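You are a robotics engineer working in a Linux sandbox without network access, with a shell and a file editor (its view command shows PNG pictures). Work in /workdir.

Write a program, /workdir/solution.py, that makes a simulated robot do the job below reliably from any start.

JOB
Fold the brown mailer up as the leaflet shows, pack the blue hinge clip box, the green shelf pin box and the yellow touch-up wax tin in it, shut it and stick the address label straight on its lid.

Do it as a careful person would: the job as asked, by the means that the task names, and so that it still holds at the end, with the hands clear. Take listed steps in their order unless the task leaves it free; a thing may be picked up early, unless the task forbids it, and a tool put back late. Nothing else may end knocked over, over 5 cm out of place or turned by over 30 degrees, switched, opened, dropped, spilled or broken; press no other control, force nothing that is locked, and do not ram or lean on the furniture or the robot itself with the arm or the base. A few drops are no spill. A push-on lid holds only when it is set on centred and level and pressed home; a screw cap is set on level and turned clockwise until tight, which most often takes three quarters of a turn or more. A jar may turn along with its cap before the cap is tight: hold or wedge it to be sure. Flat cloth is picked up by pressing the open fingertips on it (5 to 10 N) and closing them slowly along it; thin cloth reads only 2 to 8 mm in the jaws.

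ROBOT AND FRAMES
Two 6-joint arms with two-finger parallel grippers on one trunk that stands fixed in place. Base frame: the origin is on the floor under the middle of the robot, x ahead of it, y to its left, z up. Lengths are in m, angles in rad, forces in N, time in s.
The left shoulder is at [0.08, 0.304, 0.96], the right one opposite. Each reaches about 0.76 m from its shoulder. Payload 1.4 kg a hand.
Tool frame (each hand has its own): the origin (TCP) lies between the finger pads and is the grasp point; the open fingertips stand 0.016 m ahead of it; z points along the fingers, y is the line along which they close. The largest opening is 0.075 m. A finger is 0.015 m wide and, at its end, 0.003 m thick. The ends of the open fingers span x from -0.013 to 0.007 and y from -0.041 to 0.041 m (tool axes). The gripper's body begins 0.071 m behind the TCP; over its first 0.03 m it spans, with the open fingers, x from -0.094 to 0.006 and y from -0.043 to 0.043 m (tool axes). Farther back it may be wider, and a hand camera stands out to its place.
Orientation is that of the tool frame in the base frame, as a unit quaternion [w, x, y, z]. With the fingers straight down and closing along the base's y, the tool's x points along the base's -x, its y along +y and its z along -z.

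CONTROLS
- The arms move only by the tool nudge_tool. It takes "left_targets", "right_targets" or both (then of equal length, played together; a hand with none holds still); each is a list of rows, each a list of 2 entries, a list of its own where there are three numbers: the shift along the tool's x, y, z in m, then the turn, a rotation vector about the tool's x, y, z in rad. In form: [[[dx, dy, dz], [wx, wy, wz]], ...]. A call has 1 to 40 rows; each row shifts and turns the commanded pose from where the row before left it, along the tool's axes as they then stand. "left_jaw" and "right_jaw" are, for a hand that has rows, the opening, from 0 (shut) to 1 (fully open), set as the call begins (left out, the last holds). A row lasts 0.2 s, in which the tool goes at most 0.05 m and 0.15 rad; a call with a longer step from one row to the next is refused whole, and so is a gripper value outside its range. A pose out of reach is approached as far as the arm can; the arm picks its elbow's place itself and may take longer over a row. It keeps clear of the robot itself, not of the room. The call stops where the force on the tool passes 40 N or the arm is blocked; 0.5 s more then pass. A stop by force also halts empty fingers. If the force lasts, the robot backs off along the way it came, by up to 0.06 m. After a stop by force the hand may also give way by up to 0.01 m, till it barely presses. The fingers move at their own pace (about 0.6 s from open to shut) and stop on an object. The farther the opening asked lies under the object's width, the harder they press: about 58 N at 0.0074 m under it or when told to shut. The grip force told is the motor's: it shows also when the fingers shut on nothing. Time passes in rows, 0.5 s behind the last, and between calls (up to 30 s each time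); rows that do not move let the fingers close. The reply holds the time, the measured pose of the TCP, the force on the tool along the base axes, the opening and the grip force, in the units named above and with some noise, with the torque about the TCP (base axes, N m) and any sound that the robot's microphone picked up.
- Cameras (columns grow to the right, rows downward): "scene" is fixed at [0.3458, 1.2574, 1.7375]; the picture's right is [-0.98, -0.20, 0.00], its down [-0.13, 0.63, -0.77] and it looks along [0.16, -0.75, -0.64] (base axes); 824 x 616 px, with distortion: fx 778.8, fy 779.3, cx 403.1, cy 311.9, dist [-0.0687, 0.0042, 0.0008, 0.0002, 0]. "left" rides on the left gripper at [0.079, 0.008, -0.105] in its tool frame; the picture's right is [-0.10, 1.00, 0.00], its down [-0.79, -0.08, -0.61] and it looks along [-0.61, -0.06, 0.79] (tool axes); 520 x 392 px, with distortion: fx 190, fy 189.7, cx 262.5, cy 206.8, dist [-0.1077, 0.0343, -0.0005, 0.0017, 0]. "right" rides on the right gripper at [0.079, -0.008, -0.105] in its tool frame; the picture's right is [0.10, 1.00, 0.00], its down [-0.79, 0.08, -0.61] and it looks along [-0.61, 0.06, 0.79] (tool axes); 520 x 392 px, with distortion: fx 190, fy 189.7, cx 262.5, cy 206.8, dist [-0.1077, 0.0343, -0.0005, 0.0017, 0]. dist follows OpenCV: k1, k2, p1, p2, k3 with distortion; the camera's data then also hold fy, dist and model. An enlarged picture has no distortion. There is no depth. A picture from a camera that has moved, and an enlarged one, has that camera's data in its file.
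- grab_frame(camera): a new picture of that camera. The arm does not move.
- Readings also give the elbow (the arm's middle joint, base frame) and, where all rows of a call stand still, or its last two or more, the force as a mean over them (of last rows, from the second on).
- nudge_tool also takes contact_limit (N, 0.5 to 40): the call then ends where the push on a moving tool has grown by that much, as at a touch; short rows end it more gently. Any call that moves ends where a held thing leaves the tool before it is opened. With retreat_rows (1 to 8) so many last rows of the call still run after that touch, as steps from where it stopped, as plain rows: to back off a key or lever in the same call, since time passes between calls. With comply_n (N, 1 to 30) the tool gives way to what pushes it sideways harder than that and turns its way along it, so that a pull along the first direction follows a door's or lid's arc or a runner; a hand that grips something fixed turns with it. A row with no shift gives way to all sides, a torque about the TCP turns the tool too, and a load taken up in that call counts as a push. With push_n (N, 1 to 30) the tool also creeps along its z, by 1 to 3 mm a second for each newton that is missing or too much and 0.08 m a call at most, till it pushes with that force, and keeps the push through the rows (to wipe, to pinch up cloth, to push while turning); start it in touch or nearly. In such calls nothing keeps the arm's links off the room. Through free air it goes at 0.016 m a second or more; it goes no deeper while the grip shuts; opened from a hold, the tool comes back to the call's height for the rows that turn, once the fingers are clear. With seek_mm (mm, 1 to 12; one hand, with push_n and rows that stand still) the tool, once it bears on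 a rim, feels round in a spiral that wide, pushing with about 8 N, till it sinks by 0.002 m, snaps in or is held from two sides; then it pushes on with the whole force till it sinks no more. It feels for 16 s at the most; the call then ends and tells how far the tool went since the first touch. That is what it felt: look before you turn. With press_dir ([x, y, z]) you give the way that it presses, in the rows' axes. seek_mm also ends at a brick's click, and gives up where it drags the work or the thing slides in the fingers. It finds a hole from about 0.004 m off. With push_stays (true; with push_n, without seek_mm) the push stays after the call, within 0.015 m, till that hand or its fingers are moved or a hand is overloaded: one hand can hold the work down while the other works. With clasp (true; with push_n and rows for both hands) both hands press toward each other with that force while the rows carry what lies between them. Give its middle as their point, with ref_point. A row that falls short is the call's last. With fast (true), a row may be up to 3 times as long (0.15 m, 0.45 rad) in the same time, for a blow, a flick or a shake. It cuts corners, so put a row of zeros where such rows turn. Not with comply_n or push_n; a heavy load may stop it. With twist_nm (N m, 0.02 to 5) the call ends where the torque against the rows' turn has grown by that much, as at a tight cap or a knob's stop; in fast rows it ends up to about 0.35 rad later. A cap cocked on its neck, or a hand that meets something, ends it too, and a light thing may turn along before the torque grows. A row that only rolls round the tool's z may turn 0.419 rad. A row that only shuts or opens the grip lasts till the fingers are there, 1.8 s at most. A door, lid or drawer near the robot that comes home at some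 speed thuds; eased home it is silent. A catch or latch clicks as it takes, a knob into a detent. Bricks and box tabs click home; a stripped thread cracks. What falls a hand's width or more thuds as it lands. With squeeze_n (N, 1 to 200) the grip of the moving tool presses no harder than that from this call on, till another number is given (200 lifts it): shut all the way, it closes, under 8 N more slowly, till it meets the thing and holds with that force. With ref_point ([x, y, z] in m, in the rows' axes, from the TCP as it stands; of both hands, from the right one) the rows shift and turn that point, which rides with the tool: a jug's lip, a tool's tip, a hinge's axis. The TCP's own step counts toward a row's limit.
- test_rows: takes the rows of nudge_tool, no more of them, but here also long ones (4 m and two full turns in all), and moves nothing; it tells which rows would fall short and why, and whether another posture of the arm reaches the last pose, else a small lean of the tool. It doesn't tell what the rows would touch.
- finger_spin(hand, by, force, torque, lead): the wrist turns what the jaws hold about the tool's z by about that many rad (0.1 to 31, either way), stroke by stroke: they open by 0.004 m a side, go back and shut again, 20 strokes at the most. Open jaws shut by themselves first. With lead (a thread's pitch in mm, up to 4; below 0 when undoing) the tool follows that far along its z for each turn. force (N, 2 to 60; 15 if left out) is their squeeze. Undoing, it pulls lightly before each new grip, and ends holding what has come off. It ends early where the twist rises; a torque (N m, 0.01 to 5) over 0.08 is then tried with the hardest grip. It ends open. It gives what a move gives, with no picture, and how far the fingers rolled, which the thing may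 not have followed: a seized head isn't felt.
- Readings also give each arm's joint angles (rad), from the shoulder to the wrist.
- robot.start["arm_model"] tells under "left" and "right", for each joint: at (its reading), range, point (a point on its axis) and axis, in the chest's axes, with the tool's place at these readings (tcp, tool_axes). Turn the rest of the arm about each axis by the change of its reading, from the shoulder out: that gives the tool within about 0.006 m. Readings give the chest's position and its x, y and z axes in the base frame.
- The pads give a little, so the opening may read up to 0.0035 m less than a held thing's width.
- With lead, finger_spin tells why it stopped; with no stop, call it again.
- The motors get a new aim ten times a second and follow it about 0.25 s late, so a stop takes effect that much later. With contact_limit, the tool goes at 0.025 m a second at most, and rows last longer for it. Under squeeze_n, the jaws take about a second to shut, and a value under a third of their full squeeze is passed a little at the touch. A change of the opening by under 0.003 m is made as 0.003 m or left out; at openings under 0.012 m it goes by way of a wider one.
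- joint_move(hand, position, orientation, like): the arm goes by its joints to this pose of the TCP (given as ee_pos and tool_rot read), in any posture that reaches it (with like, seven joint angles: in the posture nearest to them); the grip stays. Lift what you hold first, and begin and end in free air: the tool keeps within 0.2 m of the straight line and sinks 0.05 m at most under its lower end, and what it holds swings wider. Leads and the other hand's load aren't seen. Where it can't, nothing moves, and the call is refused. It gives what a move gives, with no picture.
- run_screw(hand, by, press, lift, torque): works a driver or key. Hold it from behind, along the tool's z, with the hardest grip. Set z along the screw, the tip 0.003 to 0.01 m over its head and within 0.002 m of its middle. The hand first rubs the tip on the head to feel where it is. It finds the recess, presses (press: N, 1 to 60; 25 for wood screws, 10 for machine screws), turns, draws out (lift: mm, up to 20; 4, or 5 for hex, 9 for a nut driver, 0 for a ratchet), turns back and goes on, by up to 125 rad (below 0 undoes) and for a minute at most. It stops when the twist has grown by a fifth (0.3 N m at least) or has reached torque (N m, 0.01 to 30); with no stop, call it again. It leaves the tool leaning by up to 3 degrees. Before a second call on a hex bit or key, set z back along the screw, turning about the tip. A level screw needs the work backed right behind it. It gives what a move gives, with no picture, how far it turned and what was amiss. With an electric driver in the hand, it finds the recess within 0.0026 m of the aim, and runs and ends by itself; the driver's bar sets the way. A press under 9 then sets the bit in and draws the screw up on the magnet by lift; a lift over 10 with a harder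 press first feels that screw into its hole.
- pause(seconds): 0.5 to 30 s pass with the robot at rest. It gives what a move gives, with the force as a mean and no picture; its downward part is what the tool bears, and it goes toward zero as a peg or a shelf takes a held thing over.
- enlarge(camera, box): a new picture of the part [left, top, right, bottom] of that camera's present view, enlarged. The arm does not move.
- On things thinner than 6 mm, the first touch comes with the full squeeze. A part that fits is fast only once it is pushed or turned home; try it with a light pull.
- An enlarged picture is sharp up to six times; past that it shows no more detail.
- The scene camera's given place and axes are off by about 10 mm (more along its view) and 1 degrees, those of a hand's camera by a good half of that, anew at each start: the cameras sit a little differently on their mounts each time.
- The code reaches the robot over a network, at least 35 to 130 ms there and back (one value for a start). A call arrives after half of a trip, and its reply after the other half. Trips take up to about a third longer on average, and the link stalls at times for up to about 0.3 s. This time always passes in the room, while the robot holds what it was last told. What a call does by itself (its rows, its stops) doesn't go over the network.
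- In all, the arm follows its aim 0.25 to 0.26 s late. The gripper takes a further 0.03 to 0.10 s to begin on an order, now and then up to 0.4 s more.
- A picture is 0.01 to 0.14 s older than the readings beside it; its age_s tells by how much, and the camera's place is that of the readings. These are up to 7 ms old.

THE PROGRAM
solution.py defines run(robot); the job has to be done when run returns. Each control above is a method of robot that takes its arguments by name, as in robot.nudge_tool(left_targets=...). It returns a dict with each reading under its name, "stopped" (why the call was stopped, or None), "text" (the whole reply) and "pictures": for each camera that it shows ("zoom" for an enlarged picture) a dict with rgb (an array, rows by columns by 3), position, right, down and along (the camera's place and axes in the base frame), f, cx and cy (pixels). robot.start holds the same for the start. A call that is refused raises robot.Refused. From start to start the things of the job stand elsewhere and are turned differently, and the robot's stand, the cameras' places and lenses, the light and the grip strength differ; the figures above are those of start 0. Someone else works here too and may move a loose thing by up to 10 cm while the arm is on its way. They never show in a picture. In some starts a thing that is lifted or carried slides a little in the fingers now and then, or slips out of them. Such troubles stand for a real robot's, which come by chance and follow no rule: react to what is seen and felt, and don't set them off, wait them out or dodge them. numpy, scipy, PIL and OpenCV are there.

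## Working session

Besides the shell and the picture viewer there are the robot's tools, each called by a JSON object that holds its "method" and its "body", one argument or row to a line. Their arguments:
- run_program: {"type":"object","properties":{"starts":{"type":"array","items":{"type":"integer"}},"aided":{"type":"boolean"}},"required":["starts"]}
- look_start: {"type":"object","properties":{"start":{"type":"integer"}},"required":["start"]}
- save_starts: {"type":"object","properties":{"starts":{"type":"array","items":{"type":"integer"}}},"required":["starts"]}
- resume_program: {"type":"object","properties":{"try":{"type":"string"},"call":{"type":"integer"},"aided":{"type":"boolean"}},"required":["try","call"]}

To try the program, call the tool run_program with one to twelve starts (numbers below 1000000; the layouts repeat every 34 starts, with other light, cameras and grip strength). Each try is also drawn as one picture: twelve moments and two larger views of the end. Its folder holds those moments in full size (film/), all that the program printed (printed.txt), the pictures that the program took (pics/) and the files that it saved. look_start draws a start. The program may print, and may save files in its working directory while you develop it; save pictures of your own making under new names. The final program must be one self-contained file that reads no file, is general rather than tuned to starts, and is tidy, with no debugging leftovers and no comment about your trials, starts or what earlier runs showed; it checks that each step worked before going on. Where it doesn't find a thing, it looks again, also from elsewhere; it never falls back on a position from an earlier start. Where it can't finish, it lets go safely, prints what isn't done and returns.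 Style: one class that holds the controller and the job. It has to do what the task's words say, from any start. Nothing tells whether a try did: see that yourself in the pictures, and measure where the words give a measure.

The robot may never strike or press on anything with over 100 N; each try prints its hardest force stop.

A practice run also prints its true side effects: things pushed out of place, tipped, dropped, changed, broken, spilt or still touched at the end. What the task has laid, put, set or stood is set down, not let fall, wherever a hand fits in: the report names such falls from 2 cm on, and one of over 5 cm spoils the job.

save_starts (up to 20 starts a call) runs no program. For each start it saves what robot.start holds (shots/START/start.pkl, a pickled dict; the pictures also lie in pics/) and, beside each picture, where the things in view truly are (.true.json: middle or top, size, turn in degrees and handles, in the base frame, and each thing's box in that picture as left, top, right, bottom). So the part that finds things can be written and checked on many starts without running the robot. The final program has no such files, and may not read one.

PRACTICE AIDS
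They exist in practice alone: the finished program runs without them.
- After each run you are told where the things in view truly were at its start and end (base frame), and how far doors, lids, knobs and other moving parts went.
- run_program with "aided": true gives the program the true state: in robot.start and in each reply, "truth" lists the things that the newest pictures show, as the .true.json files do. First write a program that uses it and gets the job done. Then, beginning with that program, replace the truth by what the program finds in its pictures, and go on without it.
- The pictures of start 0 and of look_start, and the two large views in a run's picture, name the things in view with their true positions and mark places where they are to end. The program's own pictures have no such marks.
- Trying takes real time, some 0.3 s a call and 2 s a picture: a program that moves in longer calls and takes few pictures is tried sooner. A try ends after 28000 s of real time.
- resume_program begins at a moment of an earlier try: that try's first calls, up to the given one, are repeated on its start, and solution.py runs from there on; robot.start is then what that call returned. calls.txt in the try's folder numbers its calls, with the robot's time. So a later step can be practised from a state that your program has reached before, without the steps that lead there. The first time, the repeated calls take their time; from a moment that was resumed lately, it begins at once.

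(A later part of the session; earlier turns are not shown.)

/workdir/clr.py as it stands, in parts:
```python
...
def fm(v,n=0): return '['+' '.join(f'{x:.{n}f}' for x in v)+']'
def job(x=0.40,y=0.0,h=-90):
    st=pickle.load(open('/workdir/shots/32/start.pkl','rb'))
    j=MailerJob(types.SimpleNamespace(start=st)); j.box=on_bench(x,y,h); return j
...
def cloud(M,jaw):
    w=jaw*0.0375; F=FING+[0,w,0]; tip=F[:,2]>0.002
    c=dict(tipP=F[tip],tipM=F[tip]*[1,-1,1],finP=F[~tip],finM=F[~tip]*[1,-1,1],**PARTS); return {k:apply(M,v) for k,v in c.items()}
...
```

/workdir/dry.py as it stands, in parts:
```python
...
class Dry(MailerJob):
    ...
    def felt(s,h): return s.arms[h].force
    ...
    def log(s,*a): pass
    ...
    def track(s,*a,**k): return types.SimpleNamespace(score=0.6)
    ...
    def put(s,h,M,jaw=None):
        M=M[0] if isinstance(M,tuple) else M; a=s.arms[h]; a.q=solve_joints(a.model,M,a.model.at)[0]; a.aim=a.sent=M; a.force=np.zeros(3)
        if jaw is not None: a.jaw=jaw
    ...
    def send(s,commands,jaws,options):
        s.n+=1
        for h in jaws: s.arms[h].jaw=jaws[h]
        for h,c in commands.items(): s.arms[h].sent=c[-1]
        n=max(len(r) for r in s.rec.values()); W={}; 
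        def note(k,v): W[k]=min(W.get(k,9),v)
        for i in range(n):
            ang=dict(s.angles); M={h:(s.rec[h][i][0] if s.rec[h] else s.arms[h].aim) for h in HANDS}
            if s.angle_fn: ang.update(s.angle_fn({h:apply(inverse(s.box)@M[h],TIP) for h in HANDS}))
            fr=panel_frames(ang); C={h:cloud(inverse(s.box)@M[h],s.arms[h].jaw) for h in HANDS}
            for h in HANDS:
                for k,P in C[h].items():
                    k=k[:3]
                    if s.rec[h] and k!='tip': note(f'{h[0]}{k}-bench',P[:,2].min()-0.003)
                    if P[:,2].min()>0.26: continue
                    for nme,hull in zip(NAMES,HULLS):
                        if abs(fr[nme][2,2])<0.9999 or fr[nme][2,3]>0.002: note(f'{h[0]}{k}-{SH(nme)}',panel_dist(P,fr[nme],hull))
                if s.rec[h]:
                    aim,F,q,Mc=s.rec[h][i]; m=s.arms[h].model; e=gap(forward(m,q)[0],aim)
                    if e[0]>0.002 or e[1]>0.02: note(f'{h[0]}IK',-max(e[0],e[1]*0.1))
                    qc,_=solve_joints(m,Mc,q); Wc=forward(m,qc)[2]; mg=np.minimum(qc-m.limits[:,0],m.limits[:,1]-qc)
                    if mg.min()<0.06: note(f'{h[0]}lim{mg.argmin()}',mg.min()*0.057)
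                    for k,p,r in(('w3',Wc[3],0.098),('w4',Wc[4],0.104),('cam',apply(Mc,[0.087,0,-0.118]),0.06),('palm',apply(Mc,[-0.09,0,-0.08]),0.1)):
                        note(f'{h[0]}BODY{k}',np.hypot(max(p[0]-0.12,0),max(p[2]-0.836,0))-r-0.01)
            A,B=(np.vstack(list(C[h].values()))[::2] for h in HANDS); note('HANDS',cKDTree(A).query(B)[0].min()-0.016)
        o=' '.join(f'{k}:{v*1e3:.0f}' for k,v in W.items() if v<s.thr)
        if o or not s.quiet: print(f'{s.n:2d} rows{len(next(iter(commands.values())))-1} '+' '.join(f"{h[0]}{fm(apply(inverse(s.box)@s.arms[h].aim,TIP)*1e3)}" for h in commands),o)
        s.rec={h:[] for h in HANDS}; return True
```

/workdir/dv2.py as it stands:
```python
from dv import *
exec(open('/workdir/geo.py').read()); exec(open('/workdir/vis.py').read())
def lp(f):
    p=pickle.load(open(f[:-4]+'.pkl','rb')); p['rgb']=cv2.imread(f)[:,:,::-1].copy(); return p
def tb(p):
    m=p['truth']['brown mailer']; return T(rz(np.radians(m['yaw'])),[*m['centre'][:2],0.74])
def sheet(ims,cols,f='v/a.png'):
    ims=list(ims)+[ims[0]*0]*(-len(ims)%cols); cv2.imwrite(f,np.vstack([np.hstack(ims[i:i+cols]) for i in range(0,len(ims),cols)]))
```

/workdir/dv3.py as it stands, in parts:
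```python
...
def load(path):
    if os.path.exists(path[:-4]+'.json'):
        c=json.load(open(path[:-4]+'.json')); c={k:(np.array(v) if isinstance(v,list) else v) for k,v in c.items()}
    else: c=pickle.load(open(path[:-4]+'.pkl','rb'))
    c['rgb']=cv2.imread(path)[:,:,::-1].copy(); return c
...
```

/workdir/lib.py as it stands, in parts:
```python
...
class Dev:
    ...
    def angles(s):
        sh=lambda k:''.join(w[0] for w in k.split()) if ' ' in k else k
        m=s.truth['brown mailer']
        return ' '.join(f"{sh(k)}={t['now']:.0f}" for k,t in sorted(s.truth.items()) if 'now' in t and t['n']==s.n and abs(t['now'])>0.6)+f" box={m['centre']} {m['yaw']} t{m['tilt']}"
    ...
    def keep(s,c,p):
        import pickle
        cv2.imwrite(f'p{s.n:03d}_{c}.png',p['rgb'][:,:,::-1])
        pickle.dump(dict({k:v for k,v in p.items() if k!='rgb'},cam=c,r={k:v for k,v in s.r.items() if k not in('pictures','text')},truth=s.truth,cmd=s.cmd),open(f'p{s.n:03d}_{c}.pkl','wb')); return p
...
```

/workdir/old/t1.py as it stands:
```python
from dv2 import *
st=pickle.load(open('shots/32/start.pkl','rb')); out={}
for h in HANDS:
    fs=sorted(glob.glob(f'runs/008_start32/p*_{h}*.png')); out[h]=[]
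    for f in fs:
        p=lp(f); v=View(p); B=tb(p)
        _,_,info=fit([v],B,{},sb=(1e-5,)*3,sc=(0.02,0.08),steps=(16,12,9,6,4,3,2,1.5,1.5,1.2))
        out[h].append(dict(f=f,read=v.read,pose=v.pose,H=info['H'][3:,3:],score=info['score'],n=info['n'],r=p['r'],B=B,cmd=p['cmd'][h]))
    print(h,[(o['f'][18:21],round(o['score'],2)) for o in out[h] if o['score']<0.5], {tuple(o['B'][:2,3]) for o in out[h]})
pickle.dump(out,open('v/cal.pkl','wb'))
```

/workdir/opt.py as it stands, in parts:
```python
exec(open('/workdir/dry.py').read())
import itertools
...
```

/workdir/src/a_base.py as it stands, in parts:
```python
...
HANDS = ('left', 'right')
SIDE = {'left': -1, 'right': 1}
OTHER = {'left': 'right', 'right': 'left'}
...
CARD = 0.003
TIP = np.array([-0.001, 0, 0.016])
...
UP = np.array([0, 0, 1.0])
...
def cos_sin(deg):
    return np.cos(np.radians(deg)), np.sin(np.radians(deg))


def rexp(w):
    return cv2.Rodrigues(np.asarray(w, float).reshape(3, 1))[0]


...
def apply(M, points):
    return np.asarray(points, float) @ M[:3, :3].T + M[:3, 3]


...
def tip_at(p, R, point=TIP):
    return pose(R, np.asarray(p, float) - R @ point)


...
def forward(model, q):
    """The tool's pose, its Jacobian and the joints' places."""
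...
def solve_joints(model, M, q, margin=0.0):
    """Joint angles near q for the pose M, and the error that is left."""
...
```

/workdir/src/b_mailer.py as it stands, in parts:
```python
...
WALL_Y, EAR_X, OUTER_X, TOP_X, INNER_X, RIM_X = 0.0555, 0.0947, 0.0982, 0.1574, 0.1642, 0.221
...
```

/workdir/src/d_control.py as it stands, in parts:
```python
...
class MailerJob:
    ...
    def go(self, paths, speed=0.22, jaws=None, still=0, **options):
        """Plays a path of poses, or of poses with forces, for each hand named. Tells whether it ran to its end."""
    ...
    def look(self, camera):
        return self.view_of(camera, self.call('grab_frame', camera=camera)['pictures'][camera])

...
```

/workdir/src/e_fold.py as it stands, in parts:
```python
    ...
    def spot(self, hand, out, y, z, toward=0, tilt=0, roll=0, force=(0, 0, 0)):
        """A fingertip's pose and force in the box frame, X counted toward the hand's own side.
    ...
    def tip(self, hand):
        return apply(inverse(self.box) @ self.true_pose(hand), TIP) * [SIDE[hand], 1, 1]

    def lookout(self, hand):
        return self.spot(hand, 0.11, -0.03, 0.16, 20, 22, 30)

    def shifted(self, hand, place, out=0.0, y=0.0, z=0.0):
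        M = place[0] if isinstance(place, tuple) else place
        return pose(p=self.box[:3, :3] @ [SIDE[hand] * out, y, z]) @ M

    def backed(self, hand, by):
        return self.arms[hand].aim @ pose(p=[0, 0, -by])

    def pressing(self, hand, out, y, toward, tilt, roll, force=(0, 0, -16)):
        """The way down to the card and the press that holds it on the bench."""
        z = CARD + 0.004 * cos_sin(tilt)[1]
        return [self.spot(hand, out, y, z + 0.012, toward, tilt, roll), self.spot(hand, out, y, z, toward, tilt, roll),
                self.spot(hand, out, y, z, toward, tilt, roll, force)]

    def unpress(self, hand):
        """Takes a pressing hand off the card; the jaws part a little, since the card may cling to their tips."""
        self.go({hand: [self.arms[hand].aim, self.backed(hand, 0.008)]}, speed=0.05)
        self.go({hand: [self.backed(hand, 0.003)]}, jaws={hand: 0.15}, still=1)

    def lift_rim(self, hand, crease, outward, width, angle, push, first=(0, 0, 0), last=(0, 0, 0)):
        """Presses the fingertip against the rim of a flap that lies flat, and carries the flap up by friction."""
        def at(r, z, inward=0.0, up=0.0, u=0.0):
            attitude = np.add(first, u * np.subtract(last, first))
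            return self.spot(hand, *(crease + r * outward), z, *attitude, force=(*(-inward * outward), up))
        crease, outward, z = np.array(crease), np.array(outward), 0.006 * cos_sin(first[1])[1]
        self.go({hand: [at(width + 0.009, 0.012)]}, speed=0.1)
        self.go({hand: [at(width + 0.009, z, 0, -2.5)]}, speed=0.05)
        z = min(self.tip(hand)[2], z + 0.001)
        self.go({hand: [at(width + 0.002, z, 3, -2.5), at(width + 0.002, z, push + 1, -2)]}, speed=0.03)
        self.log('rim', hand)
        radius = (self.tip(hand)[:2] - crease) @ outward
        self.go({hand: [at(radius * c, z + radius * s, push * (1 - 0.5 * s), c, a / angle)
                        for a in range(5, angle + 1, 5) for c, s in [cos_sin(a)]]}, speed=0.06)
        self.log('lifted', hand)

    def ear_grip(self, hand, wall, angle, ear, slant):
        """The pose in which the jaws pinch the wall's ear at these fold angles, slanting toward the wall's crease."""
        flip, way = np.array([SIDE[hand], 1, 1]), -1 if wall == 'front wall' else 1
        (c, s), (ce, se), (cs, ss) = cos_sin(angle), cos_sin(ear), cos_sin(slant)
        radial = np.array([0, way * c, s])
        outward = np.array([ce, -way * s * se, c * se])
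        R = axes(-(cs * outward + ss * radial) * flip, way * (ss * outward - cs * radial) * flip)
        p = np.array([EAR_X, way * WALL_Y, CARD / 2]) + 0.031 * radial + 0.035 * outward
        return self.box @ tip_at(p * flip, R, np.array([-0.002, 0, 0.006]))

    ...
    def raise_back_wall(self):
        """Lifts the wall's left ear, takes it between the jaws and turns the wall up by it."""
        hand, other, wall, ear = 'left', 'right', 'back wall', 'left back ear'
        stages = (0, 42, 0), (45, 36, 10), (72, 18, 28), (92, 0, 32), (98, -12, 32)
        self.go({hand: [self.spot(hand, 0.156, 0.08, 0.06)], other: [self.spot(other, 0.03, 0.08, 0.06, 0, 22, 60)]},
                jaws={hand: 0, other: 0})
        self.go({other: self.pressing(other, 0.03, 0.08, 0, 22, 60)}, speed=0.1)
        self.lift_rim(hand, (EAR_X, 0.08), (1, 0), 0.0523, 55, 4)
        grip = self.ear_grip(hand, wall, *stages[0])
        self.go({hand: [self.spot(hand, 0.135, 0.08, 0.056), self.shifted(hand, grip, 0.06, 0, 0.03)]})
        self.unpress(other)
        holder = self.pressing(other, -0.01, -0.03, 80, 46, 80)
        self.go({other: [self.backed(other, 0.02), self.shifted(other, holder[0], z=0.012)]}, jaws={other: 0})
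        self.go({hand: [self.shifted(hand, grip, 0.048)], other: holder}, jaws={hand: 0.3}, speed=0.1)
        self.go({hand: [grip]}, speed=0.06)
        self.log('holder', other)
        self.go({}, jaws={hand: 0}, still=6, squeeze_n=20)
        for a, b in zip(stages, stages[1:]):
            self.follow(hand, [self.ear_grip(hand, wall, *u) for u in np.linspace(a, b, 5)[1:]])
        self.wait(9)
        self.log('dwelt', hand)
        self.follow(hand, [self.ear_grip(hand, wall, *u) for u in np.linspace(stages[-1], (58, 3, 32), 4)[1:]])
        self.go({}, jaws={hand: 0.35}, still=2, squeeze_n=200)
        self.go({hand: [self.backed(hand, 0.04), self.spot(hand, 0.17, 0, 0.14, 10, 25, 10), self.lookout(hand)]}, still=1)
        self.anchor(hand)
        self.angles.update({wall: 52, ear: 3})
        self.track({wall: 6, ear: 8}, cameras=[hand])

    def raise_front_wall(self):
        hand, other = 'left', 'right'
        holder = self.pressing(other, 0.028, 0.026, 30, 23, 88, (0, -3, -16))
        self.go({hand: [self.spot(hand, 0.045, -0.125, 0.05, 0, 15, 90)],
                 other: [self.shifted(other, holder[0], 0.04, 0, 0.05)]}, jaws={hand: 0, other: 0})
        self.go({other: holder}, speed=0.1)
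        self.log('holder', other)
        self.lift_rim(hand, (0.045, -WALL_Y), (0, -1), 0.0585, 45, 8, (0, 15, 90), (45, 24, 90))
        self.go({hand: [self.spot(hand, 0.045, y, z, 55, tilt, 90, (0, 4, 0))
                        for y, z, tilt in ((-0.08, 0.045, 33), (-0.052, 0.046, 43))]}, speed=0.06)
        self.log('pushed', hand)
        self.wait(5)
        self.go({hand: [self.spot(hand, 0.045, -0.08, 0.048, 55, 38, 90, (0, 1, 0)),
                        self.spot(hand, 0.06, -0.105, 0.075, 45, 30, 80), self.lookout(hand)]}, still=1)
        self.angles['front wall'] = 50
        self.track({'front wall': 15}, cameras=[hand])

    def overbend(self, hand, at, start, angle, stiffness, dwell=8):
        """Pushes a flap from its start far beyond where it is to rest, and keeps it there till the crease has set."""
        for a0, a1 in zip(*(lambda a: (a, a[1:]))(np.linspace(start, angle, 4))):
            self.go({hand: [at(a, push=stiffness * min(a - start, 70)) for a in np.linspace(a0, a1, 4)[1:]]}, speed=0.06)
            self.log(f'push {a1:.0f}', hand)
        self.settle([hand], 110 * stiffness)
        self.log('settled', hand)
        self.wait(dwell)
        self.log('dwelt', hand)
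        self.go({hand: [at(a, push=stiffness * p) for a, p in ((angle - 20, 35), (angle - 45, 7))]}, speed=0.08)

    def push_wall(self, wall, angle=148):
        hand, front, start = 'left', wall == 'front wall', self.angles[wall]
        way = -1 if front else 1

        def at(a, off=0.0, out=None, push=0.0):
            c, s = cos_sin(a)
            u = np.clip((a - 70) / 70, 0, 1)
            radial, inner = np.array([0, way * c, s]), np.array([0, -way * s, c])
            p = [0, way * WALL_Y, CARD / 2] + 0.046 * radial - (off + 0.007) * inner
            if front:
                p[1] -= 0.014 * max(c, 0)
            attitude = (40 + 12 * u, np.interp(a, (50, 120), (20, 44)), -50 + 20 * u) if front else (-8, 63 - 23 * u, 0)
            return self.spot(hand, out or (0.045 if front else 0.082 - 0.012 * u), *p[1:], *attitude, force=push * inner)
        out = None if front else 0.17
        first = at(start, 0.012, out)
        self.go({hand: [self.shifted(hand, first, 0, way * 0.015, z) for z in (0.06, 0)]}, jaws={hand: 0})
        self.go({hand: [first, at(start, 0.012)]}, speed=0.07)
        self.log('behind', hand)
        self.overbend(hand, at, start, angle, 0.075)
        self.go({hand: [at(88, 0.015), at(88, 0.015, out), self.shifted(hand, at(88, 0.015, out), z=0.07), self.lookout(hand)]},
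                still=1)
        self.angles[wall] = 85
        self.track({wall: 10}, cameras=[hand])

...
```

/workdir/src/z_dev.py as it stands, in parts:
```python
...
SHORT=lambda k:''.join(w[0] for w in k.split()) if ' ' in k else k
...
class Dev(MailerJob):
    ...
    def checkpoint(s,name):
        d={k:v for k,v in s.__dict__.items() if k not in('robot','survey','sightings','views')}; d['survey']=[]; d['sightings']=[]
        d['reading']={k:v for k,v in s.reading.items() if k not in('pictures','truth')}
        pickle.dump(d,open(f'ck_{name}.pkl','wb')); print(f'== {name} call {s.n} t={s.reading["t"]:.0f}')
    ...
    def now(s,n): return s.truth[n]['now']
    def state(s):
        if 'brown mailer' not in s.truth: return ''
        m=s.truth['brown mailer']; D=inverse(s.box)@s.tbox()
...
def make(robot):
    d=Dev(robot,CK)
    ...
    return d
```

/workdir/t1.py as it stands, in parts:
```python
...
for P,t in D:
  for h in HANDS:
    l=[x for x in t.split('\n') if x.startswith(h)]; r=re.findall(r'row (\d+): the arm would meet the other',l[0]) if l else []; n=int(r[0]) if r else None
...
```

```bash
cd /workdir && sed -i "s/^  for h in HANDS:/  for h in ('left',):/" t1.py && python3 t1.py | cut -c1-200; python3 - <<'E'
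import pickle,numpy as np
np.set_printoptions(linewidth=200)
ok,bad=pickle.load(open('/workdir/keep2.pkl','rb'))
print(np.int32(np.percentile(bad,[10,90],axis=0)*1e3)[:,[0,1,2,5,6]])
print(np.int32(np.percentile(ok,2,axis=0)*1e3)[[0,1,2,5,6]])
E
```

```text
    ['w3', 'w4', 'w5', 'mid', 'fore', 'cam', 'palm', 'mot', 'tcp']
w3 [151 146 139 142 173 193 150 139 204] [0 0 0 0 0 1 0 0 0]
w4 [146 120 99 127 182 145 83 104 131] [0 0 0 0 0 1 0 0 0]
w5 [139 99 139 113 194 113 109 136 119] [0 0 0 0 0 1 0 0 0]
mid [142 127 113 135 173 166 114 115 167] [0 0 0 0 0 1 0 0 0]
fore [173 182 194 173 211 212 198 194 231] [0 0 0 0 0 0 0 0 0]
cam [193 145 113 166 212 135 79 121 87] [1 1 1 1 0 0 1 1 1]
palm [150 83 109 114 198 79 122 109 96] [0 0 0 0 0 1 0 0 0]
mot [139 104 136 115 194 121 109 142 124] [0 0 0 0 0 1 0 0 0]
tcp [204 131 119 167 231 87 96 124 140] [0 0 0 0 0 1 0 0 0]
[ -4.737  18.522  21.097  26.69   34.359  35.446  36.074  36.981  41.697  41.88   42.218  42.269  42.522  42.846  44.905  46.187  51.927  53.278  53.624  54.271  54.517  56.185  58.864  59.358
  60.26   63.049  63.689  64.678  65.211  68.995  72.979  74.343  74.714  76.249  76.983  79.489  79.962  82.182  85.752  85.83   87.821  95.2    95.955  96.835  97.28   98.58  101.913 104.881]
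[[-0.044  0.    -0.24 ]
 [-0.083 -0.008 -0.166]
 [-0.044 -0.    -0.131]]
[[[250 232 239 237 260 250 238 241 271]
  [232 212 200 219 258 215 184 203 211]
  [239 200 222 217 282 179 202 223 200]
  [250 215 179 229 269 205 149 185 141]
  [238 184 202 213 282 149 199 205 179]]

 [[331 308 310 316 342 340 302 312 318]
  [308 286 273 294 332 318 255 277 264]
  [310 273 294 286 347 309 268 294 261]
  [340 318 309 327 366 402 301 312 325]
  [302 255 268 273 348 301 270 270 246]]]
[[187 177 180 177 203 216 185 180 225]
 [177 148 132 157 207 179 119 137 152]
 [180 132 163 152 229 164 140 162 144]
 [216 179 164 191 243 170 138 169 119]
 [185 119 140 151 233 138 141 141 123]]
```

```bash
cd /workdir && cat > t2.py <<'E'
exec(open('/workdir/clr.py').read().split("if __name__")[0])
import re
D=pickle.load(open('/workdir/runs/041_start32/keep.pkl','rb')); j=job()
def seg(a,b,n): return np.linspace(a,b,n)
def parts(h,M):
    m=j.arms[h].model; q,e=solve_joints(m,M,m.at); F,_,W=forward(m,q); c=cloud(F,0)
    return dict(up=seg(W[1],W[2],8),fore=seg(W[2],W[3],10),w34=seg(W[3],W[4],4),w45=seg(W[4],W[5],3),mot=c['motor'][::9],palm=c['palm'][::9],cam=c['cam'][::9],fin=np.r_[c['finP'],c['finM']][::19])
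def near(A,B):
    r=sorted((cKDTree(A[a]).query(B[b])[0].min(),a,b) for a in A for b in B); return ' '.join(f'{a}-{b}:{d*1e3:.0f}' for d,a,b in r[:2])
k=0
for P,t in D:
    for l in t.split('\n'):
        r=re.findall(r'row (\d+): the arm would meet the other',l)
        if r and k<16:
            k+=1; h=l.split()[0]; n=int(r[0]); A=parts(h,P[h][n]); print(h,n,'| static',near(A,parts(OTHER[h],P[OTHER[h]][0])),'| simul',near(A,parts(OTHER[h],P[OTHER[h]][n])))
E
python3 t2.py
```

```text
left 30 | static palm-palm:95 palm-fin:98 | simul palm-fin:2 fin-palm:3
left 23 | static palm-palm:154 palm-fin:162 | simul palm-palm:4 palm-fin:13
left 26 | static palm-palm:82 palm-fin:93 | simul palm-cam:2 palm-palm:8
right 22 | static palm-palm:111 palm-fin:113 | simul palm-palm:12 palm-fin:24
right 28 | static palm-palm:111 palm-fin:116 | simul palm-fin:2 palm-palm:4
left 32 | static cam-palm:75 cam-fin:87 | simul fin-fin:1 palm-fin:2
left 27 | static palm-palm:175 palm-fin:182 | simul fin-palm:3 palm-palm:4
left 39 | static cam-palm:4 cam-fin:18 | simul fore-mot:60 palm-palm:61
left 29 | static palm-palm:173 palm-fin:177 | simul palm-fin:1 palm-palm:3
left 28 | static palm-palm:155 palm-fin:159 | simul mot-cam:2 cam-cam:3
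left 32 | static cam-palm:134 cam-fin:141 | simul cam-cam:2 palm-fin:2
left 22 | static palm-palm:101 palm-fin:106 | simul palm-palm:3 fin-palm:7
left 32 | static palm-palm:85 palm-fin:91 | simul fin-palm:2 palm-cam:2
left 24 | static palm-palm:77 palm-fin:77 | simul palm-palm:2 palm-fin:16
right 38 | static palm-fin:78 cam-palm:80 | simul cam-palm:23 cam-cam:27
left 23 | static palm-palm:138 palm-fin:151 | simul palm-palm:3 palm-fin:4
```

```bash
cd /workdir
python3 - <<'E'
s=open('dry.py').read()
s=s.replace("note('HANDS',cKDTree(A).query(B)[0].min()-0.016)","note('HANDS',cKDTree(A).query(B)[0].min()-0.008)\n            A,B=(np.vstack(list(cloud(s.rec[h][i][3] if s.rec[h] else s.arms[h].sent,s.arms[h].jaw).values()))[::2] for h in HANDS); note('CMD',cKDTree(A).query(B)[0].min()-0.016)")
open('dry.py','w').write(s)
E
cat > e2.py <<'E'
def trial(d,hand,name,crease,outward,width,att,N,speed,follow=0,top=20,down=1,steps=1):
    crease,outward=np.array(crease),np.array(outward); z=0.004*cos_sin(att[1])[1]
    def at(r,z,inward=0.,up=0.,a=0):
        M,F=d.spot(hand,*(crease+r*outward),z,*att,force=(*(-inward*outward),up))
        o=d.box[:3,:3]@(np.r_[outward,0]*[SIDE[hand],1,1]); return tip_at(apply(M,TIP),rexp(np.cross(o,UP)*np.radians(a*follow))@M[:3,:3]),F
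    d.go({hand:[at(width+0.009,0.012)]},speed=0.1); d.go({hand:[at(width+0.009,z,0,-2.5)]},speed=0.05)
    z=min(d.tip(hand)[2],z+0.001); z1=d.tip(hand)[2]
    d.go({hand:[at(width+0.002,z,3,-2.5),at(width+0.002,z,N+1,-2)]},speed=0.03)
    t=d.tip(hand); radius=(t[:2]-crease)@outward; z2=t[2]; o=[]
    for A in np.array_split(np.arange(5,top+1,5),steps):
        d.go({hand:[at(radius*c,z+radius*s,N,c-down*N*s,a) for a in A for c,s in[cos_sin(a)]]},speed=speed)
        a=d.now(name); t=d.tip(hand); o.append(f'{a:.0f}°slip{(t[2]-z2-width*cos_sin(a)[1])*1e3:.1f}')
    F=d.box[:3,:3].T@d.felt(hand)
    print(SHORT(name),att,f'N{N} v{speed} f{follow} d{down}: r{(radius-width)*1e3:.1f} z{z1*1e3:.1f}/{z2*1e3:.1f}',*o,'F',fm(F))
    d.go({hand:[at(radius*c,z+radius*s,1),at(width+0.012,z+radius*s)]},speed=0.08)
def run(robot):
    d=make(robot); d.look('left')
    d.go({'left':[d.spot('left',0.156,0.08,0.06)],'right':[d.spot('right',0.05,0.03,0.06,0,30,60)]},jaws={'left':0,'right':0})
    d.go({'right':d.pressing('right',0.05,0.03,0,30,60)},speed=0.1); d.look('left')
    E=('left','left back ear',(EAR_X,0.08),(1,0),0.0523)
    for k in (((0,0,0),4,0.06,0,20,0),((0,0,0),4,0.06,0,20,0,4),((0,0,0),4,0.02,0,20,0),((0,0,0),7,0.06),((0,0,0),7,0.02),((0,0,0),7,0.06,1),((0,10,0),7,0.06),((0,20,0),7,0.06),((180,8,0),7,0.06),((90,9,0),7,0.06)): trial(d,*E,*k)
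    print(d.state())
    d.go({'left':[d.spot('left',0.156,0.0,0.06),d.spot('left',0.045,-0.125,0.05,0,10,-75)]}); d.look('left')
    W=('left','front wall',(0.045,-WALL_Y),(0,-1),0.0585)
    for k in (((0,10,-75),8,0.06),((60,18,-75),8,0.06),((75,28,-65),8,0.06),((60,18,-75),5,0.06),((60,18,-75),8,0.02)): trial(d,*W,*k)
    print(d.state())
E
./mk e2.py 30 slid
```

```text
resume 030_start32 call 33
```

{"method": "resume_program", "body": {
  "try": "030_start32",
  "call": 33,
  "aided": true
}}

```text
start 32: the program crashed; ended at 57 s after 8 calls; force stops 0; side effects: sp box is still touched; sp box left back ear is still touched; picture: runs/042_start32/film.png
truly, at the start (base frame, m): brown mailer middle [0.418, -0.009, 0.741], turned -96.0 degrees; blue hinge clip box middle [0.505, 0.387, 0.749], turned 174.0 degrees; brown mailer inside top [0.422, -0.01, 0.743], turned -96.0 degrees; green shelf pin box middle [0.487, 0.286, 0.748], turned 15.0 degrees; yellow touch-up wax tin middle [0.572, 0.26, 0.748], turned -102.0 degrees; address label middle [0.525, -0.321, 0.815], turned -111.0 degrees; brown mailer left front ear middle [0.347, 0.118, 0.741], turned to -0.0 degrees (shut 90.0, open 0.0); brown mailer left inner wall middle [0.438, 0.183, 0.741], turned to 0.0 degrees (shut 90.0, open 0.0); brown mailer left wall top middle [0.434, 0.151, 0.741], turned to 0.0 degrees (shut 90.0, open 0.0); brown mailer right inner wall middle [0.399, -0.202, 0.741], turned to 0.0 degrees (shut 90.0, open 0.0); brown mailer left outer wall middle [0.431, 0.118, 0.741], turned to -0.0 degrees (shut 90.0, open 0.0); label feeder middle [0.565, -0.336, 0.777], turned -111.0 degrees; brown mailer right wall top middle [0.403, -0.17, 0.741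], turned to 0.0 degrees (shut 90.0, open 0.0); brown mailer right front ear middle [0.323, -0.12, 0.741], turned to -0.0 degrees (shut 90.0, open 0.0); brown mailer front wall middle [0.334, -0.001, 0.741], turned to 0.0 degrees (shut 90.0, open 0.0); brown mailer left back ear middle [0.513, 0.101, 0.741], turned to 0.0 degrees (shut 90.0, open 0.0)
truly, at the end (base frame, m): brown mailer middle [0.402, 0.004, 0.741], turned -90.0 degrees; blue hinge clip box middle [0.505, 0.387, 0.749], turned 174.0 degrees; brown mailer inside top [0.406, 0.004, 0.743], turned -90.0 degrees; green shelf pin box middle [0.487, 0.286, 0.748], turned 15.0 degrees; yellow touch-up wax tin middle [0.572, 0.26, 0.748], turned -102.0 degrees; address label middle [0.525, -0.321, 0.815], turned -111.0 degrees; brown mailer left back ear middle [0.487, 0.122, 0.749], turned to 18.3 degrees (shut 90.0, open 0.0); brown mailer right outer wall middle [0.402, -0.124, 0.742], turned to 0.0 degrees (shut 90.0, open 0.0); brown mailer left wall top middle [0.403, 0.165, 0.742], turned to 0.5 degrees (shut 90.0, open 0.0); brown mailer left outer wall middle [0.403, 0.132, 0.742], turned to 0.0 degrees (shut 90.0, open 0.0); brown mailer right back ear middle [0.485, -0.116, 0.742], turned to 0.0 degrees (shut 90.0, open 0.0); brown mailer back wall middle [0.488, 0.004, 0.741], turned to -0.0 degrees (shut 90.0, open 0.0); brown mailer left inner wall middle [0.403, 0.197, 0.742], turned to -0.0 degrees (shut 90.0, open 0.0); brown mailer right wall top middle [0.402, -0.157, 0.742], turned to 0.4 degrees (shut 90.0, open 0.0); brown mailer left lid wing middle [0.572, 0.112, 0.742], turned to 0.0 degrees (shut 90.0, open 0.0); brown mailer right front ear middle [0.318, -0.115, 0.742], turned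 to 0.0 degrees (shut 90.0, open 0.0)
truly, parts that move: brown mailer left front ear turns from 90 (shut) to 0 (open) degrees: -0 at the start, -0 to -0 on the way, 0 at the end; brown mailer left inner wall turns from 90 (shut) to 0 (open) degrees: 0 at the start, 0 to 0 on the way, -0 at the end; brown mailer left wall top turns from 90 (shut) to 0 (open) degrees: 0 at the start, 0 to 0.5 on the way, 0.5 at the end; brown mailer right inner wall turns from 90 (shut) to 0 (open) degrees: 0 at the start, 0 to 0 on the way, -0 at the end; brown mailer left outer wall turns from 90 (shut) to 0 (open) degrees: -0 at the start, -0 to -0 on the way, 0 at the end; brown mailer right wall top turns from 90 (shut) to 0 (open) degrees: 0 at the start, 0 to 0.4 on the way, 0.4 at the end; brown mailer right front ear turns from 90 (shut) to 0 (open) degrees: -0 at the start, -0 to -0 on the way, 0 at the end; brown mailer front wall turns from 90 (shut) to 0 (open) degrees: 0 at the start, 0 to 0 on the way, 0 at the end
lbe (0, 0, 0) N4 v0.06 f0 d0: r-1.2 z-1.1/-0.7 18°slip0.2 F [4 0 1]
Traceback (most recent call last):
  File "solution.py", line 954, in run
    for k in (((0,0,0),4,0.06,0,20,0),((0,0,0),4,0.06,0,20,0,4),((0,0,0),4,0.02,0,20,0),((0,0,0),7,0.06),((0,0,0),7,0.02),((0,0,0),7,0.06,1),((0,10,0),7,0.06),((0,20,0),7,0.06),((180,8,0),7,0.06),((90,9,0),7,0.06)): trial(d,*E,*k)
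                                                                                                                                                                                                                        ~~~~~^^^^^^^^^
  File "solution.py", line 948, in trial
    d.go({hand:[at(radius*c,z+radius*s,1),at(width+0.012,z+radius*s)]},speed=0.08)
                          ^
NameError: name 'c' is not defined
```

```bash
cd /workdir && sed -i 's/^    F=d.box\[:3,:3\].T@d.felt(hand)/    F=d.box[:3,:3].T@d.felt(hand); c,s=cos_sin(top)/' e2.py && sed -i 's/(radius\*c,z+radius\*s,1),at(width+0.012,z+radius\*s)\]/(radius*c,z+radius*s,1),at(width+0.014,z+radius*s)]/' e2.py && sed -i 's/^    print(d.state())\n    d.go/XX/' e2.py && python3 - <<'E'
s=open('/workdir/e2.py').read()
s=s.replace("""    print(d.state())
    d.go({'left':[d.spot('left',0.156,0.0""","""    for k in (((0,0,0),7,0.06,0,45,1,9),((0,0,0),4,0.06,0,45,0,3)): trial(d,*E,*k)
    print(d.state())
    d.go({'left':[d.spot('left',0.156,0.0""")
open('/workdir/e2.py','w').write(s)
E
./mk e2.py 30 slid
```

```text
resume 030_start32 call 33
```

{"method": "resume_program", "body": {
  "try": "030_start32",
  "call": 33,
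  "aided": true
}}

```text
start 32: the program ran to its end; ended at 172 s after 104 calls; force stops 0; side effects: sp box is still touched; picture: runs/043_start32/film.png
truly, at the start (base frame, m): brown mailer middle [0.418, -0.009, 0.741], turned -96.0 degrees; blue hinge clip box middle [0.505, 0.387, 0.749], turned 174.0 degrees; brown mailer inside top [0.422, -0.01, 0.743], turned -96.0 degrees; green shelf pin box middle [0.487, 0.286, 0.748], turned 15.0 degrees; yellow touch-up wax tin middle [0.572, 0.26, 0.748], turned -102.0 degrees; address label middle [0.525, -0.321, 0.815], turned -111.0 degrees; brown mailer left front ear middle [0.347, 0.118, 0.741], turned to -0.0 degrees (shut 90.0, open 0.0); brown mailer left inner wall middle [0.438, 0.183, 0.741], turned to 0.0 degrees (shut 90.0, open 0.0); brown mailer left wall top middle [0.434, 0.151, 0.741], turned to 0.0 degrees (shut 90.0, open 0.0); brown mailer right inner wall middle [0.399, -0.202, 0.741], turned to 0.0 degrees (shut 90.0, open 0.0); brown mailer left outer wall middle [0.431, 0.118, 0.741], turned to -0.0 degrees (shut 90.0, open 0.0); label feeder middle [0.565, -0.336, 0.777], turned -111.0 degrees; brown mailer right wall top middle [0.403, -0.17, 0.741], turned to 0.0 degrees (shut 90.0, open 0.0); brown mailer right front ear middle [0.323, -0.12, 0.741], turned to -0.0 degrees (shut 90.0, open 0.0); brown mailer front wall middle [0.334, -0.001, 0.741], turned to 0.0 degrees (shut 90.0, open 0.0); brown mailer left back ear middle [0.513, 0.101, 0.741], turned to 0.0 degrees (shut 90.0, open 0.0)
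truly, at the end (base frame, m): brown mailer middle [0.407, 0.002, 0.741], turned -93.0 degrees; blue hinge clip box middle [0.505, 0.387, 0.749], turned 174.0 degrees; brown mailer inside top [0.411, 0.002, 0.743], turned -93.0 degrees; green shelf pin box middle [0.487, 0.286, 0.748], turned 15.0 degrees; yellow touch-up wax tin middle [0.572, 0.26, 0.748], turned -102.0 degrees; address label middle [0.525, -0.321, 0.815], turned -111.0 degrees; brown mailer right outer wall middle [0.401, -0.126, 0.742], turned to 0.0 degrees (shut 90.0, open 0.0); brown mailer front wall middle [0.323, 0.007, 0.742], turned to 0.4 degrees (shut 90.0, open 0.0); brown mailer right back ear middle [0.485, -0.122, 0.742], turned to 0.0 degrees (shut 90.0, open 0.0); brown mailer back wall middle [0.492, -0.003, 0.742], turned to 0.0 degrees (shut 90.0, open 0.0); brown mailer left front ear middle [0.33, 0.126, 0.742], turned to 0.0 degrees (shut 90.0, open 0.0); brown mailer right wall top middle [0.399, -0.159, 0.742], turned to 0.4 degrees (shut 90.0, open 0.0); brown mailer right front ear middle [0.317, -0.113, 0.742], turned to 0.0 degrees (shut 90.0, open 0.0); brown mailer right inner wall middle [0.397, -0.191, 0.742], turned to -0.0 degrees (shut 90.0, open 0.0); brown mailer right lid wing middle [0.57, -0.115, 0.742], turned to 0.0 degrees (shut 90.0, open 0.0); brown mailer lid middle [0.576, -0.007, 0.742], turned to -0.0 degrees (shut 90.0, open 0.0)
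truly, parts that move: brown mailer left front ear turns from 90 (shut) to 0 (open) degrees: -0 at the start, -0 to -0 on the way, 0 at the end; brown mailer left inner wall turns from 90 (shut) to 0 (open) degrees: 0 at the start, 0 to 0 on the way, -0 at the end; brown mailer left wall top turns from 90 (shut) to 0 (open) degrees: 0 at the start, 0 to 0.5 on the way, 0.4 at the end; brown mailer right inner wall turns from 90 (shut) to 0 (open) degrees: 0 at the start, 0 to 0 on the way, -0 at the end; brown mailer left outer wall turns from 90 (shut) to 0 (open) degrees: -0 at the start, -0 to -0 on the way, 0 at the end; brown mailer right wall top turns from 90 (shut) to 0 (open) degrees: 0 at the start, 0 to 0.4 on the way, 0.4 at the end; brown mailer right front ear turns from 90 (shut) to 0 (open) degrees: -0 at the start, -0 to -0 on the way, 0 at the end; brown mailer front wall turns from 90 (shut) to 0 (open) degrees: 0 at the start, 0 to 0.4 on the way, 0.4 at the end
lbe (0, 0, 0) N4 v0.06 f0 d0: r-1.6 z-1.0/-0.4 18°slip-0.1 F [4 0 2]
lbe (0, 0, 0) N4 v0.06 f0 d0: r-1.8 z-0.5/-0.6 6°slip-2.0 12°slip-1.3 16°slip-1.9 22°slip-1.5 F [4 0 1]
lbe (0, 0, 0) N4 v0.02 f0 d0: r-1.8 z-0.9/-0.2 27°slip-4.4 F [4 0 -1]
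lbe (0, 0, 0) N7 v0.06 f0 d1: r-0.8 z-0.8/-0.4 27°slip-8.3 F [6 0 -1]
lbe (0, 0, 0) N7 v0.02 f0 d1: r-0.9 z-0.9/-0.5 28°slip-8.7 F [6 -0 -0]
lbe (0, 0, 0) N7 v0.06 f1 d1: r-0.9 z-1.0/-0.4 37°slip-7.8 F [6 0 -4]
lbe (0, 10, 0) N7 v0.06 f0 d1: r-4.2 z-1.1/0.1 38°slip-13.6 F [6 -0 -1]
lbe (0, 20, 0) N7 v0.06 f0 d1: r-7.8 z-0.6/-0.1 39°slip-13.5 F [6 -0 -2]
lbe (180, 8, 0) N7 v0.06 f0 d1: r-0.0 z-0.1/-0.1 40°slip-15.3 F [6 0 -1]
lbe (90, 9, 0) N7 v0.06 f0 d1: r-3.0 z-0.7/0.2 42°slip-16.0 F [6 0 -2]
lbe (0, 0, 0) N7 v0.06 f0 d1: r-3.6 z-1.0/0.1 21°slip-18.3 33°slip-17.3 39°slip-17.7 49°slip-17.4 55°slip-17.5 75°slip-20.5 88°slip-22.4 93°slip-20.7 95°slip-20.5 F [1 -0 0]
lbe (0, 0, 0) N4 v0.06 f0 d0: r-16.5 z-0.9/1.3 83°slip-38.1 84°slip-33.2 88°slip-28.7 F [0 0 3]
lbe=48 dbox[-0 1 -0]
fw (0, 10, -75) N8 v0.06 f0 d1: r7.8 z-6.3/-9.4 0°slip44.5 F [-0 1 -1]
fw (60, 18, -75) N8 v0.06 f0 d1: r5.0 z-7.7/-10.9 0°slip50.6 F [1 2 -3]
   !! 123 left hand out of reach, approached as far as the arm can: row 2 (row 2: the arm would meet the robot's body; short by 0.007 m and 0.07 rad)
   !! 124 left hand out of reach, approached as far as the arm can: row 1 (row 1: the arm would meet the robot's body; short by 0.018 m and 0.052 rad)
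   !! 125 left hand out of reach, approached as far as the arm can: row 1 (row 1: the arm would meet the robot's body; short by 0.011 m and 0.052 rad)
fw (75, 28, -65) N8 v0.06 f0 d1: r11.0 z12.7/12.7 0°slip39.3 F [-0 0 -1]
   !! 127 left hand out of reach, approached as far as the arm can: row 3 (row 3: the arm would meet the robot's body; short by 0.006 m and 0.017 rad)
fw (60, 18, -75) N5 v0.06 f0 d1: r3.9 z-6.6/-7.2 0°slip36.7 F [-0 2 -2]
fw (60, 18, -75) N8 v0.02 f0 d1: r4.9 z-7.5/-9.2 0°slip47.2 F [-0 1 -1]
 dbox[-2 6 -2]
```

```bash
cd /workdir
python3 - <<'E'
s=open('src/e_fold.py').read()
a=s.index("    def lift_rim(self"); b=s.index("    def ear_grip(")
s=s[:a]+'''    def lift_rim(self, hand, crease, outward, width, angle, push, attitude=(0, 0, 0), dwell=0):
        """Presses the fingertip against the rim of a flap that lies flat, and carries the flap up by friction."""
        def at(r, z, inward=0.0, up=0.0):
            return self.spot(hand, *(crease + r * outward), z, *attitude, force=(*(-inward * outward), up))
        crease, outward, z = np.array(crease), np.array(outward), 0.004 * cos_sin(attitude[1])[1]
        self.go({hand: [at(width + 0.011, 0.012)]}, speed=0.1)
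        self.go({hand: [at(width + 0.009, z, 0, -2.5)]}, speed=0.05)
        z = np.clip(self.tip(hand)[2], -0.003, z + 0.001)
        self.go({hand: [at(width + 0.002, z, 3, -2.5), at(width + 0.002, z, push + 1, -2)]}, speed=0.03)
        self.log('rim', hand)
        radius = np.clip((self.tip(hand)[:2] - crease) @ outward, width - 0.006, width + 0.006)
        self.go({hand: [at(radius * c, z + radius * s, push * (1 - 0.5 * s), c - 0.5 * push * s)
                        for c, s in map(cos_sin, np.linspace(0, angle, 7)[1:])]}, speed=0.05, still=dwell)
        self.log('lifted', hand)
        c, s = cos_sin(angle)
        self.go({hand: [at(radius * c + 0.002, z + radius * s), at(width + 0.016, z + radius * s)]}, speed=0.1)
        self.log('left', hand)

    def start_flaps(self):
        """Gives the front wall and the back wall's left ear a first bend, so that the fingers can get under them."""
        hand, other = 'left', 'right'
        holder = self.pressing(other, -0.005, 0.045, -15, 25, 50)
        self.go({hand: [self.spot(hand, 0.035, -0.127, 0.05, 0, 12, 90)], other: [self.shifted(other, holder[0], z=0.04)]},
                jaws={hand: 0, other: 0})
        self.go({other: holder}, speed=0.1)
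        for angle, push, dwell in (28, 7, 3), (50, 5, 8):
            self.lift_rim(hand, (0.035, -WALL_Y), (0, -1), 0.0585, angle, push, (0, 12, 90), dwell)
        self.go({hand: [self.spot(hand, 0.06, -0.11, 0.08, 0, 10, 80), self.spot(hand, 0.16, 0.08, 0.06)]})
        for angle, push, dwell in (28, 6, 3), (48, 3, 3):
            self.lift_rim(hand, (EAR_X, 0.08), (1, 0), 0.0523, angle, push, dwell=dwell)
        self.go({hand: [self.lookout(hand)]}, still=1)
        self.leave(other)
        self.angles.update({'front wall': 20, 'left back ear': 18})
        self.track({'front wall': 10, 'left back ear': 10})

'''+s[b:]
a=s.index("        self.go({hand: [self.spot(hand, 0.156, 0.08, 0.06)], other"); b=s.index("        self.go({hand: [self.shifted(hand, grip, 0.048)], other: holder}")
s=s[:a]+'''        grip, holder = self.ear_grip(hand, wall, 0, self.angles[ear] + 15, 0), self.pressing(other, -0.01, -0.03, 80, 46, 80)
        self.go({hand: [self.shifted(hand, grip, 0.06, 0, 0.04)], other: [self.shifted(other, holder[0], z=0.04)]},
                jaws={hand: 0.3, other: 0})
'''+s[b:]
s=s.replace("self.ear_grip(hand, wall, 0, self.angles[ear] + 15, 0)","self.ear_grip(hand, wall, *stages[0])").replace("other: holder}, jaws={hand: 0.3}, speed=0.1)","other: holder}, speed=0.1)")
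a=s.index("    def raise_front_wall("); b=s.index("    def overbend(")
s=s[:a]+s[b:]
a=s.index("    def push_wall(")
s=s[:a]+'''    def push_back_wall(self, angle=148):
        hand, start = 'left', self.angles['back wall']

        def at(a, off=0.0, out=None, push=0.0):
            (c, s), u = cos_sin(a), np.clip((a - 70) / 70, 0, 1)
            y, z = WALL_Y + 0.046 * c + (off + 0.007) * s, CARD / 2 + 0.046 * s - (off + 0.007) * c
            return self.spot(hand, out or 0.082 - 0.012 * u, y, z, -8, 63 - 23 * u, 0, (0, -push * s, push * c))
        first = at(start, 0.012, 0.17)
        self.go({hand: [self.shifted(hand, first, z=z) for z in (0.06, 0)]}, jaws={hand: 0})
        self.go({hand: [at(start, 0.012)]}, speed=0.07)
        self.overbend(hand, at, start, angle, 0.075)
        last = at(88, 0.015, 0.17)
        self.go({hand: [at(88, 0.015), last, self.shifted(hand, last, z=0.07), self.lookout(hand)]}, still=1)
        self.angles['back wall'] = 85
        self.track({'back wall': 10}, cameras=[hand])

    def push_front_wall(self, angle=148):
        hand, other, start = 'left', 'right', self.angles['front wall']
        schedule = np.array([(20, 50, 18, 90), (60, 55, 30, 90), (90, 58, 42, 85), (105, 55, 45, 55), (120, 52, 45, 15),
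                             (135, 50, 45, -10), (150, 45, 44, -20)])

        def at(a, off=0.0, push=0.0):
            c, s = cos_sin(a)
            y = WALL_Y + max(0.046 * c + 0.007 * s, 0.0585 * c + 0.003) if a < 90 else WALL_Y + 0.046 * c + 0.007 * s
            attitude = [np.interp(a, schedule[:, 0], column) for column in schedule.T[1:]]
            return self.spot(hand, 0.05, -y - off, max(CARD / 2 + 0.046 * s - 0.007 * c, 0.004), *attitude,
                             (0, push * max(s, c), push * c))
        holder, first = self.pressing(other, 0.035, 0.026, 30, 23, 88), at(start, 0.012)
        self.go({hand: [self.shifted(hand, first, z=0.05)], other: [self.shifted(other, holder[0], 0.02, -0.01, 0.07)]},
                jaws={hand: 0, other: 0})
        self.go({hand: [first], other: holder}, speed=0.1)
        self.log('behind', hand)
        self.overbend(hand, at, start, angle, 0.07)
        last = at(88, 0.015)
        self.go({hand: [last, self.shifted(hand, last, 0.03, 0, 0.06), self.lookout(hand)]}, still=1)
        self.angles['front wall'] = 85
        self.track({'front wall': 10}, cameras=[hand])

    def leave(self, hand):
        self.unpress(hand)
        self.go({hand: [self.backed(hand, 0.07), self.lookout(hand)]}, still=1)
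'''
s=s.replace("np.linspace(a0, a1, 4)[1:]]}, speed=0.06)","np.linspace(a0, a1, 5)[1:]]}, speed=0.06)")
open('src/e_fold.py','w').write(s)
E
cat > t1.py <<'E'
exec(open('/workdir/dry.py').read())
for b in((0.4,0,-90),(0.4,0.13,-77)):
  D=Dry(*b,thr=0.002,quiet=True); print(b)
  for h in HANDS: D.put(h,D.lookout(h),0)
  D.start_flaps(); D.angles={'back wall':84,'front wall':20}; print('push'); n=D.n
  D.angle_fn=lambda t:{'front wall':np.clip(np.degrees(np.arctan2(t['left'][2],-t['left'][1]-WALL_Y))+9,20 if D.n<n+6 else 85,150) if t['left'][2]<0.06 and D.n>n+2 else 20 if D.n<n+3 else 85}
  D.push_front_wall(); D.angle_fn=None; D.leave('right')
E
python3 t1.py
```

```text
(0.4, 0, -90)
push
30 rows5 l[-50 -85 39] ltip-fw:-1 lfin-fw:-0
32 rows13 l[-50 -20 32] ltip-fw:2
33 rows13 l[-50 -52 48] ltip-fw:2
(0.4, 0.13, -77)
push
30 rows5 l[-50 -85 39] ltip-fw:-1 lfin-fw:-0
32 rows13 l[-50 -20 32] ltip-fw:2
33 rows13 l[-50 -52 48] ltip-fw:2
```

```bash
cd /workdir && cat > e2.py <<'E'
def run(robot):
    d=make(robot); d.look('left')
    d.start_flaps(); d.checkpoint('flaps')
    d.raise_back_wall(); d.push_back_wall(); d.leave('right'); d.track({'back wall':5,'front wall':10}); d.checkpoint('back')
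    d.push_front_wall(); d.leave('right'); d.track({'front wall':5,'back wall':5}); d.checkpoint('front')
E
./mk e2.py 30 slid
```

```text
resume 030_start32 call 33
```

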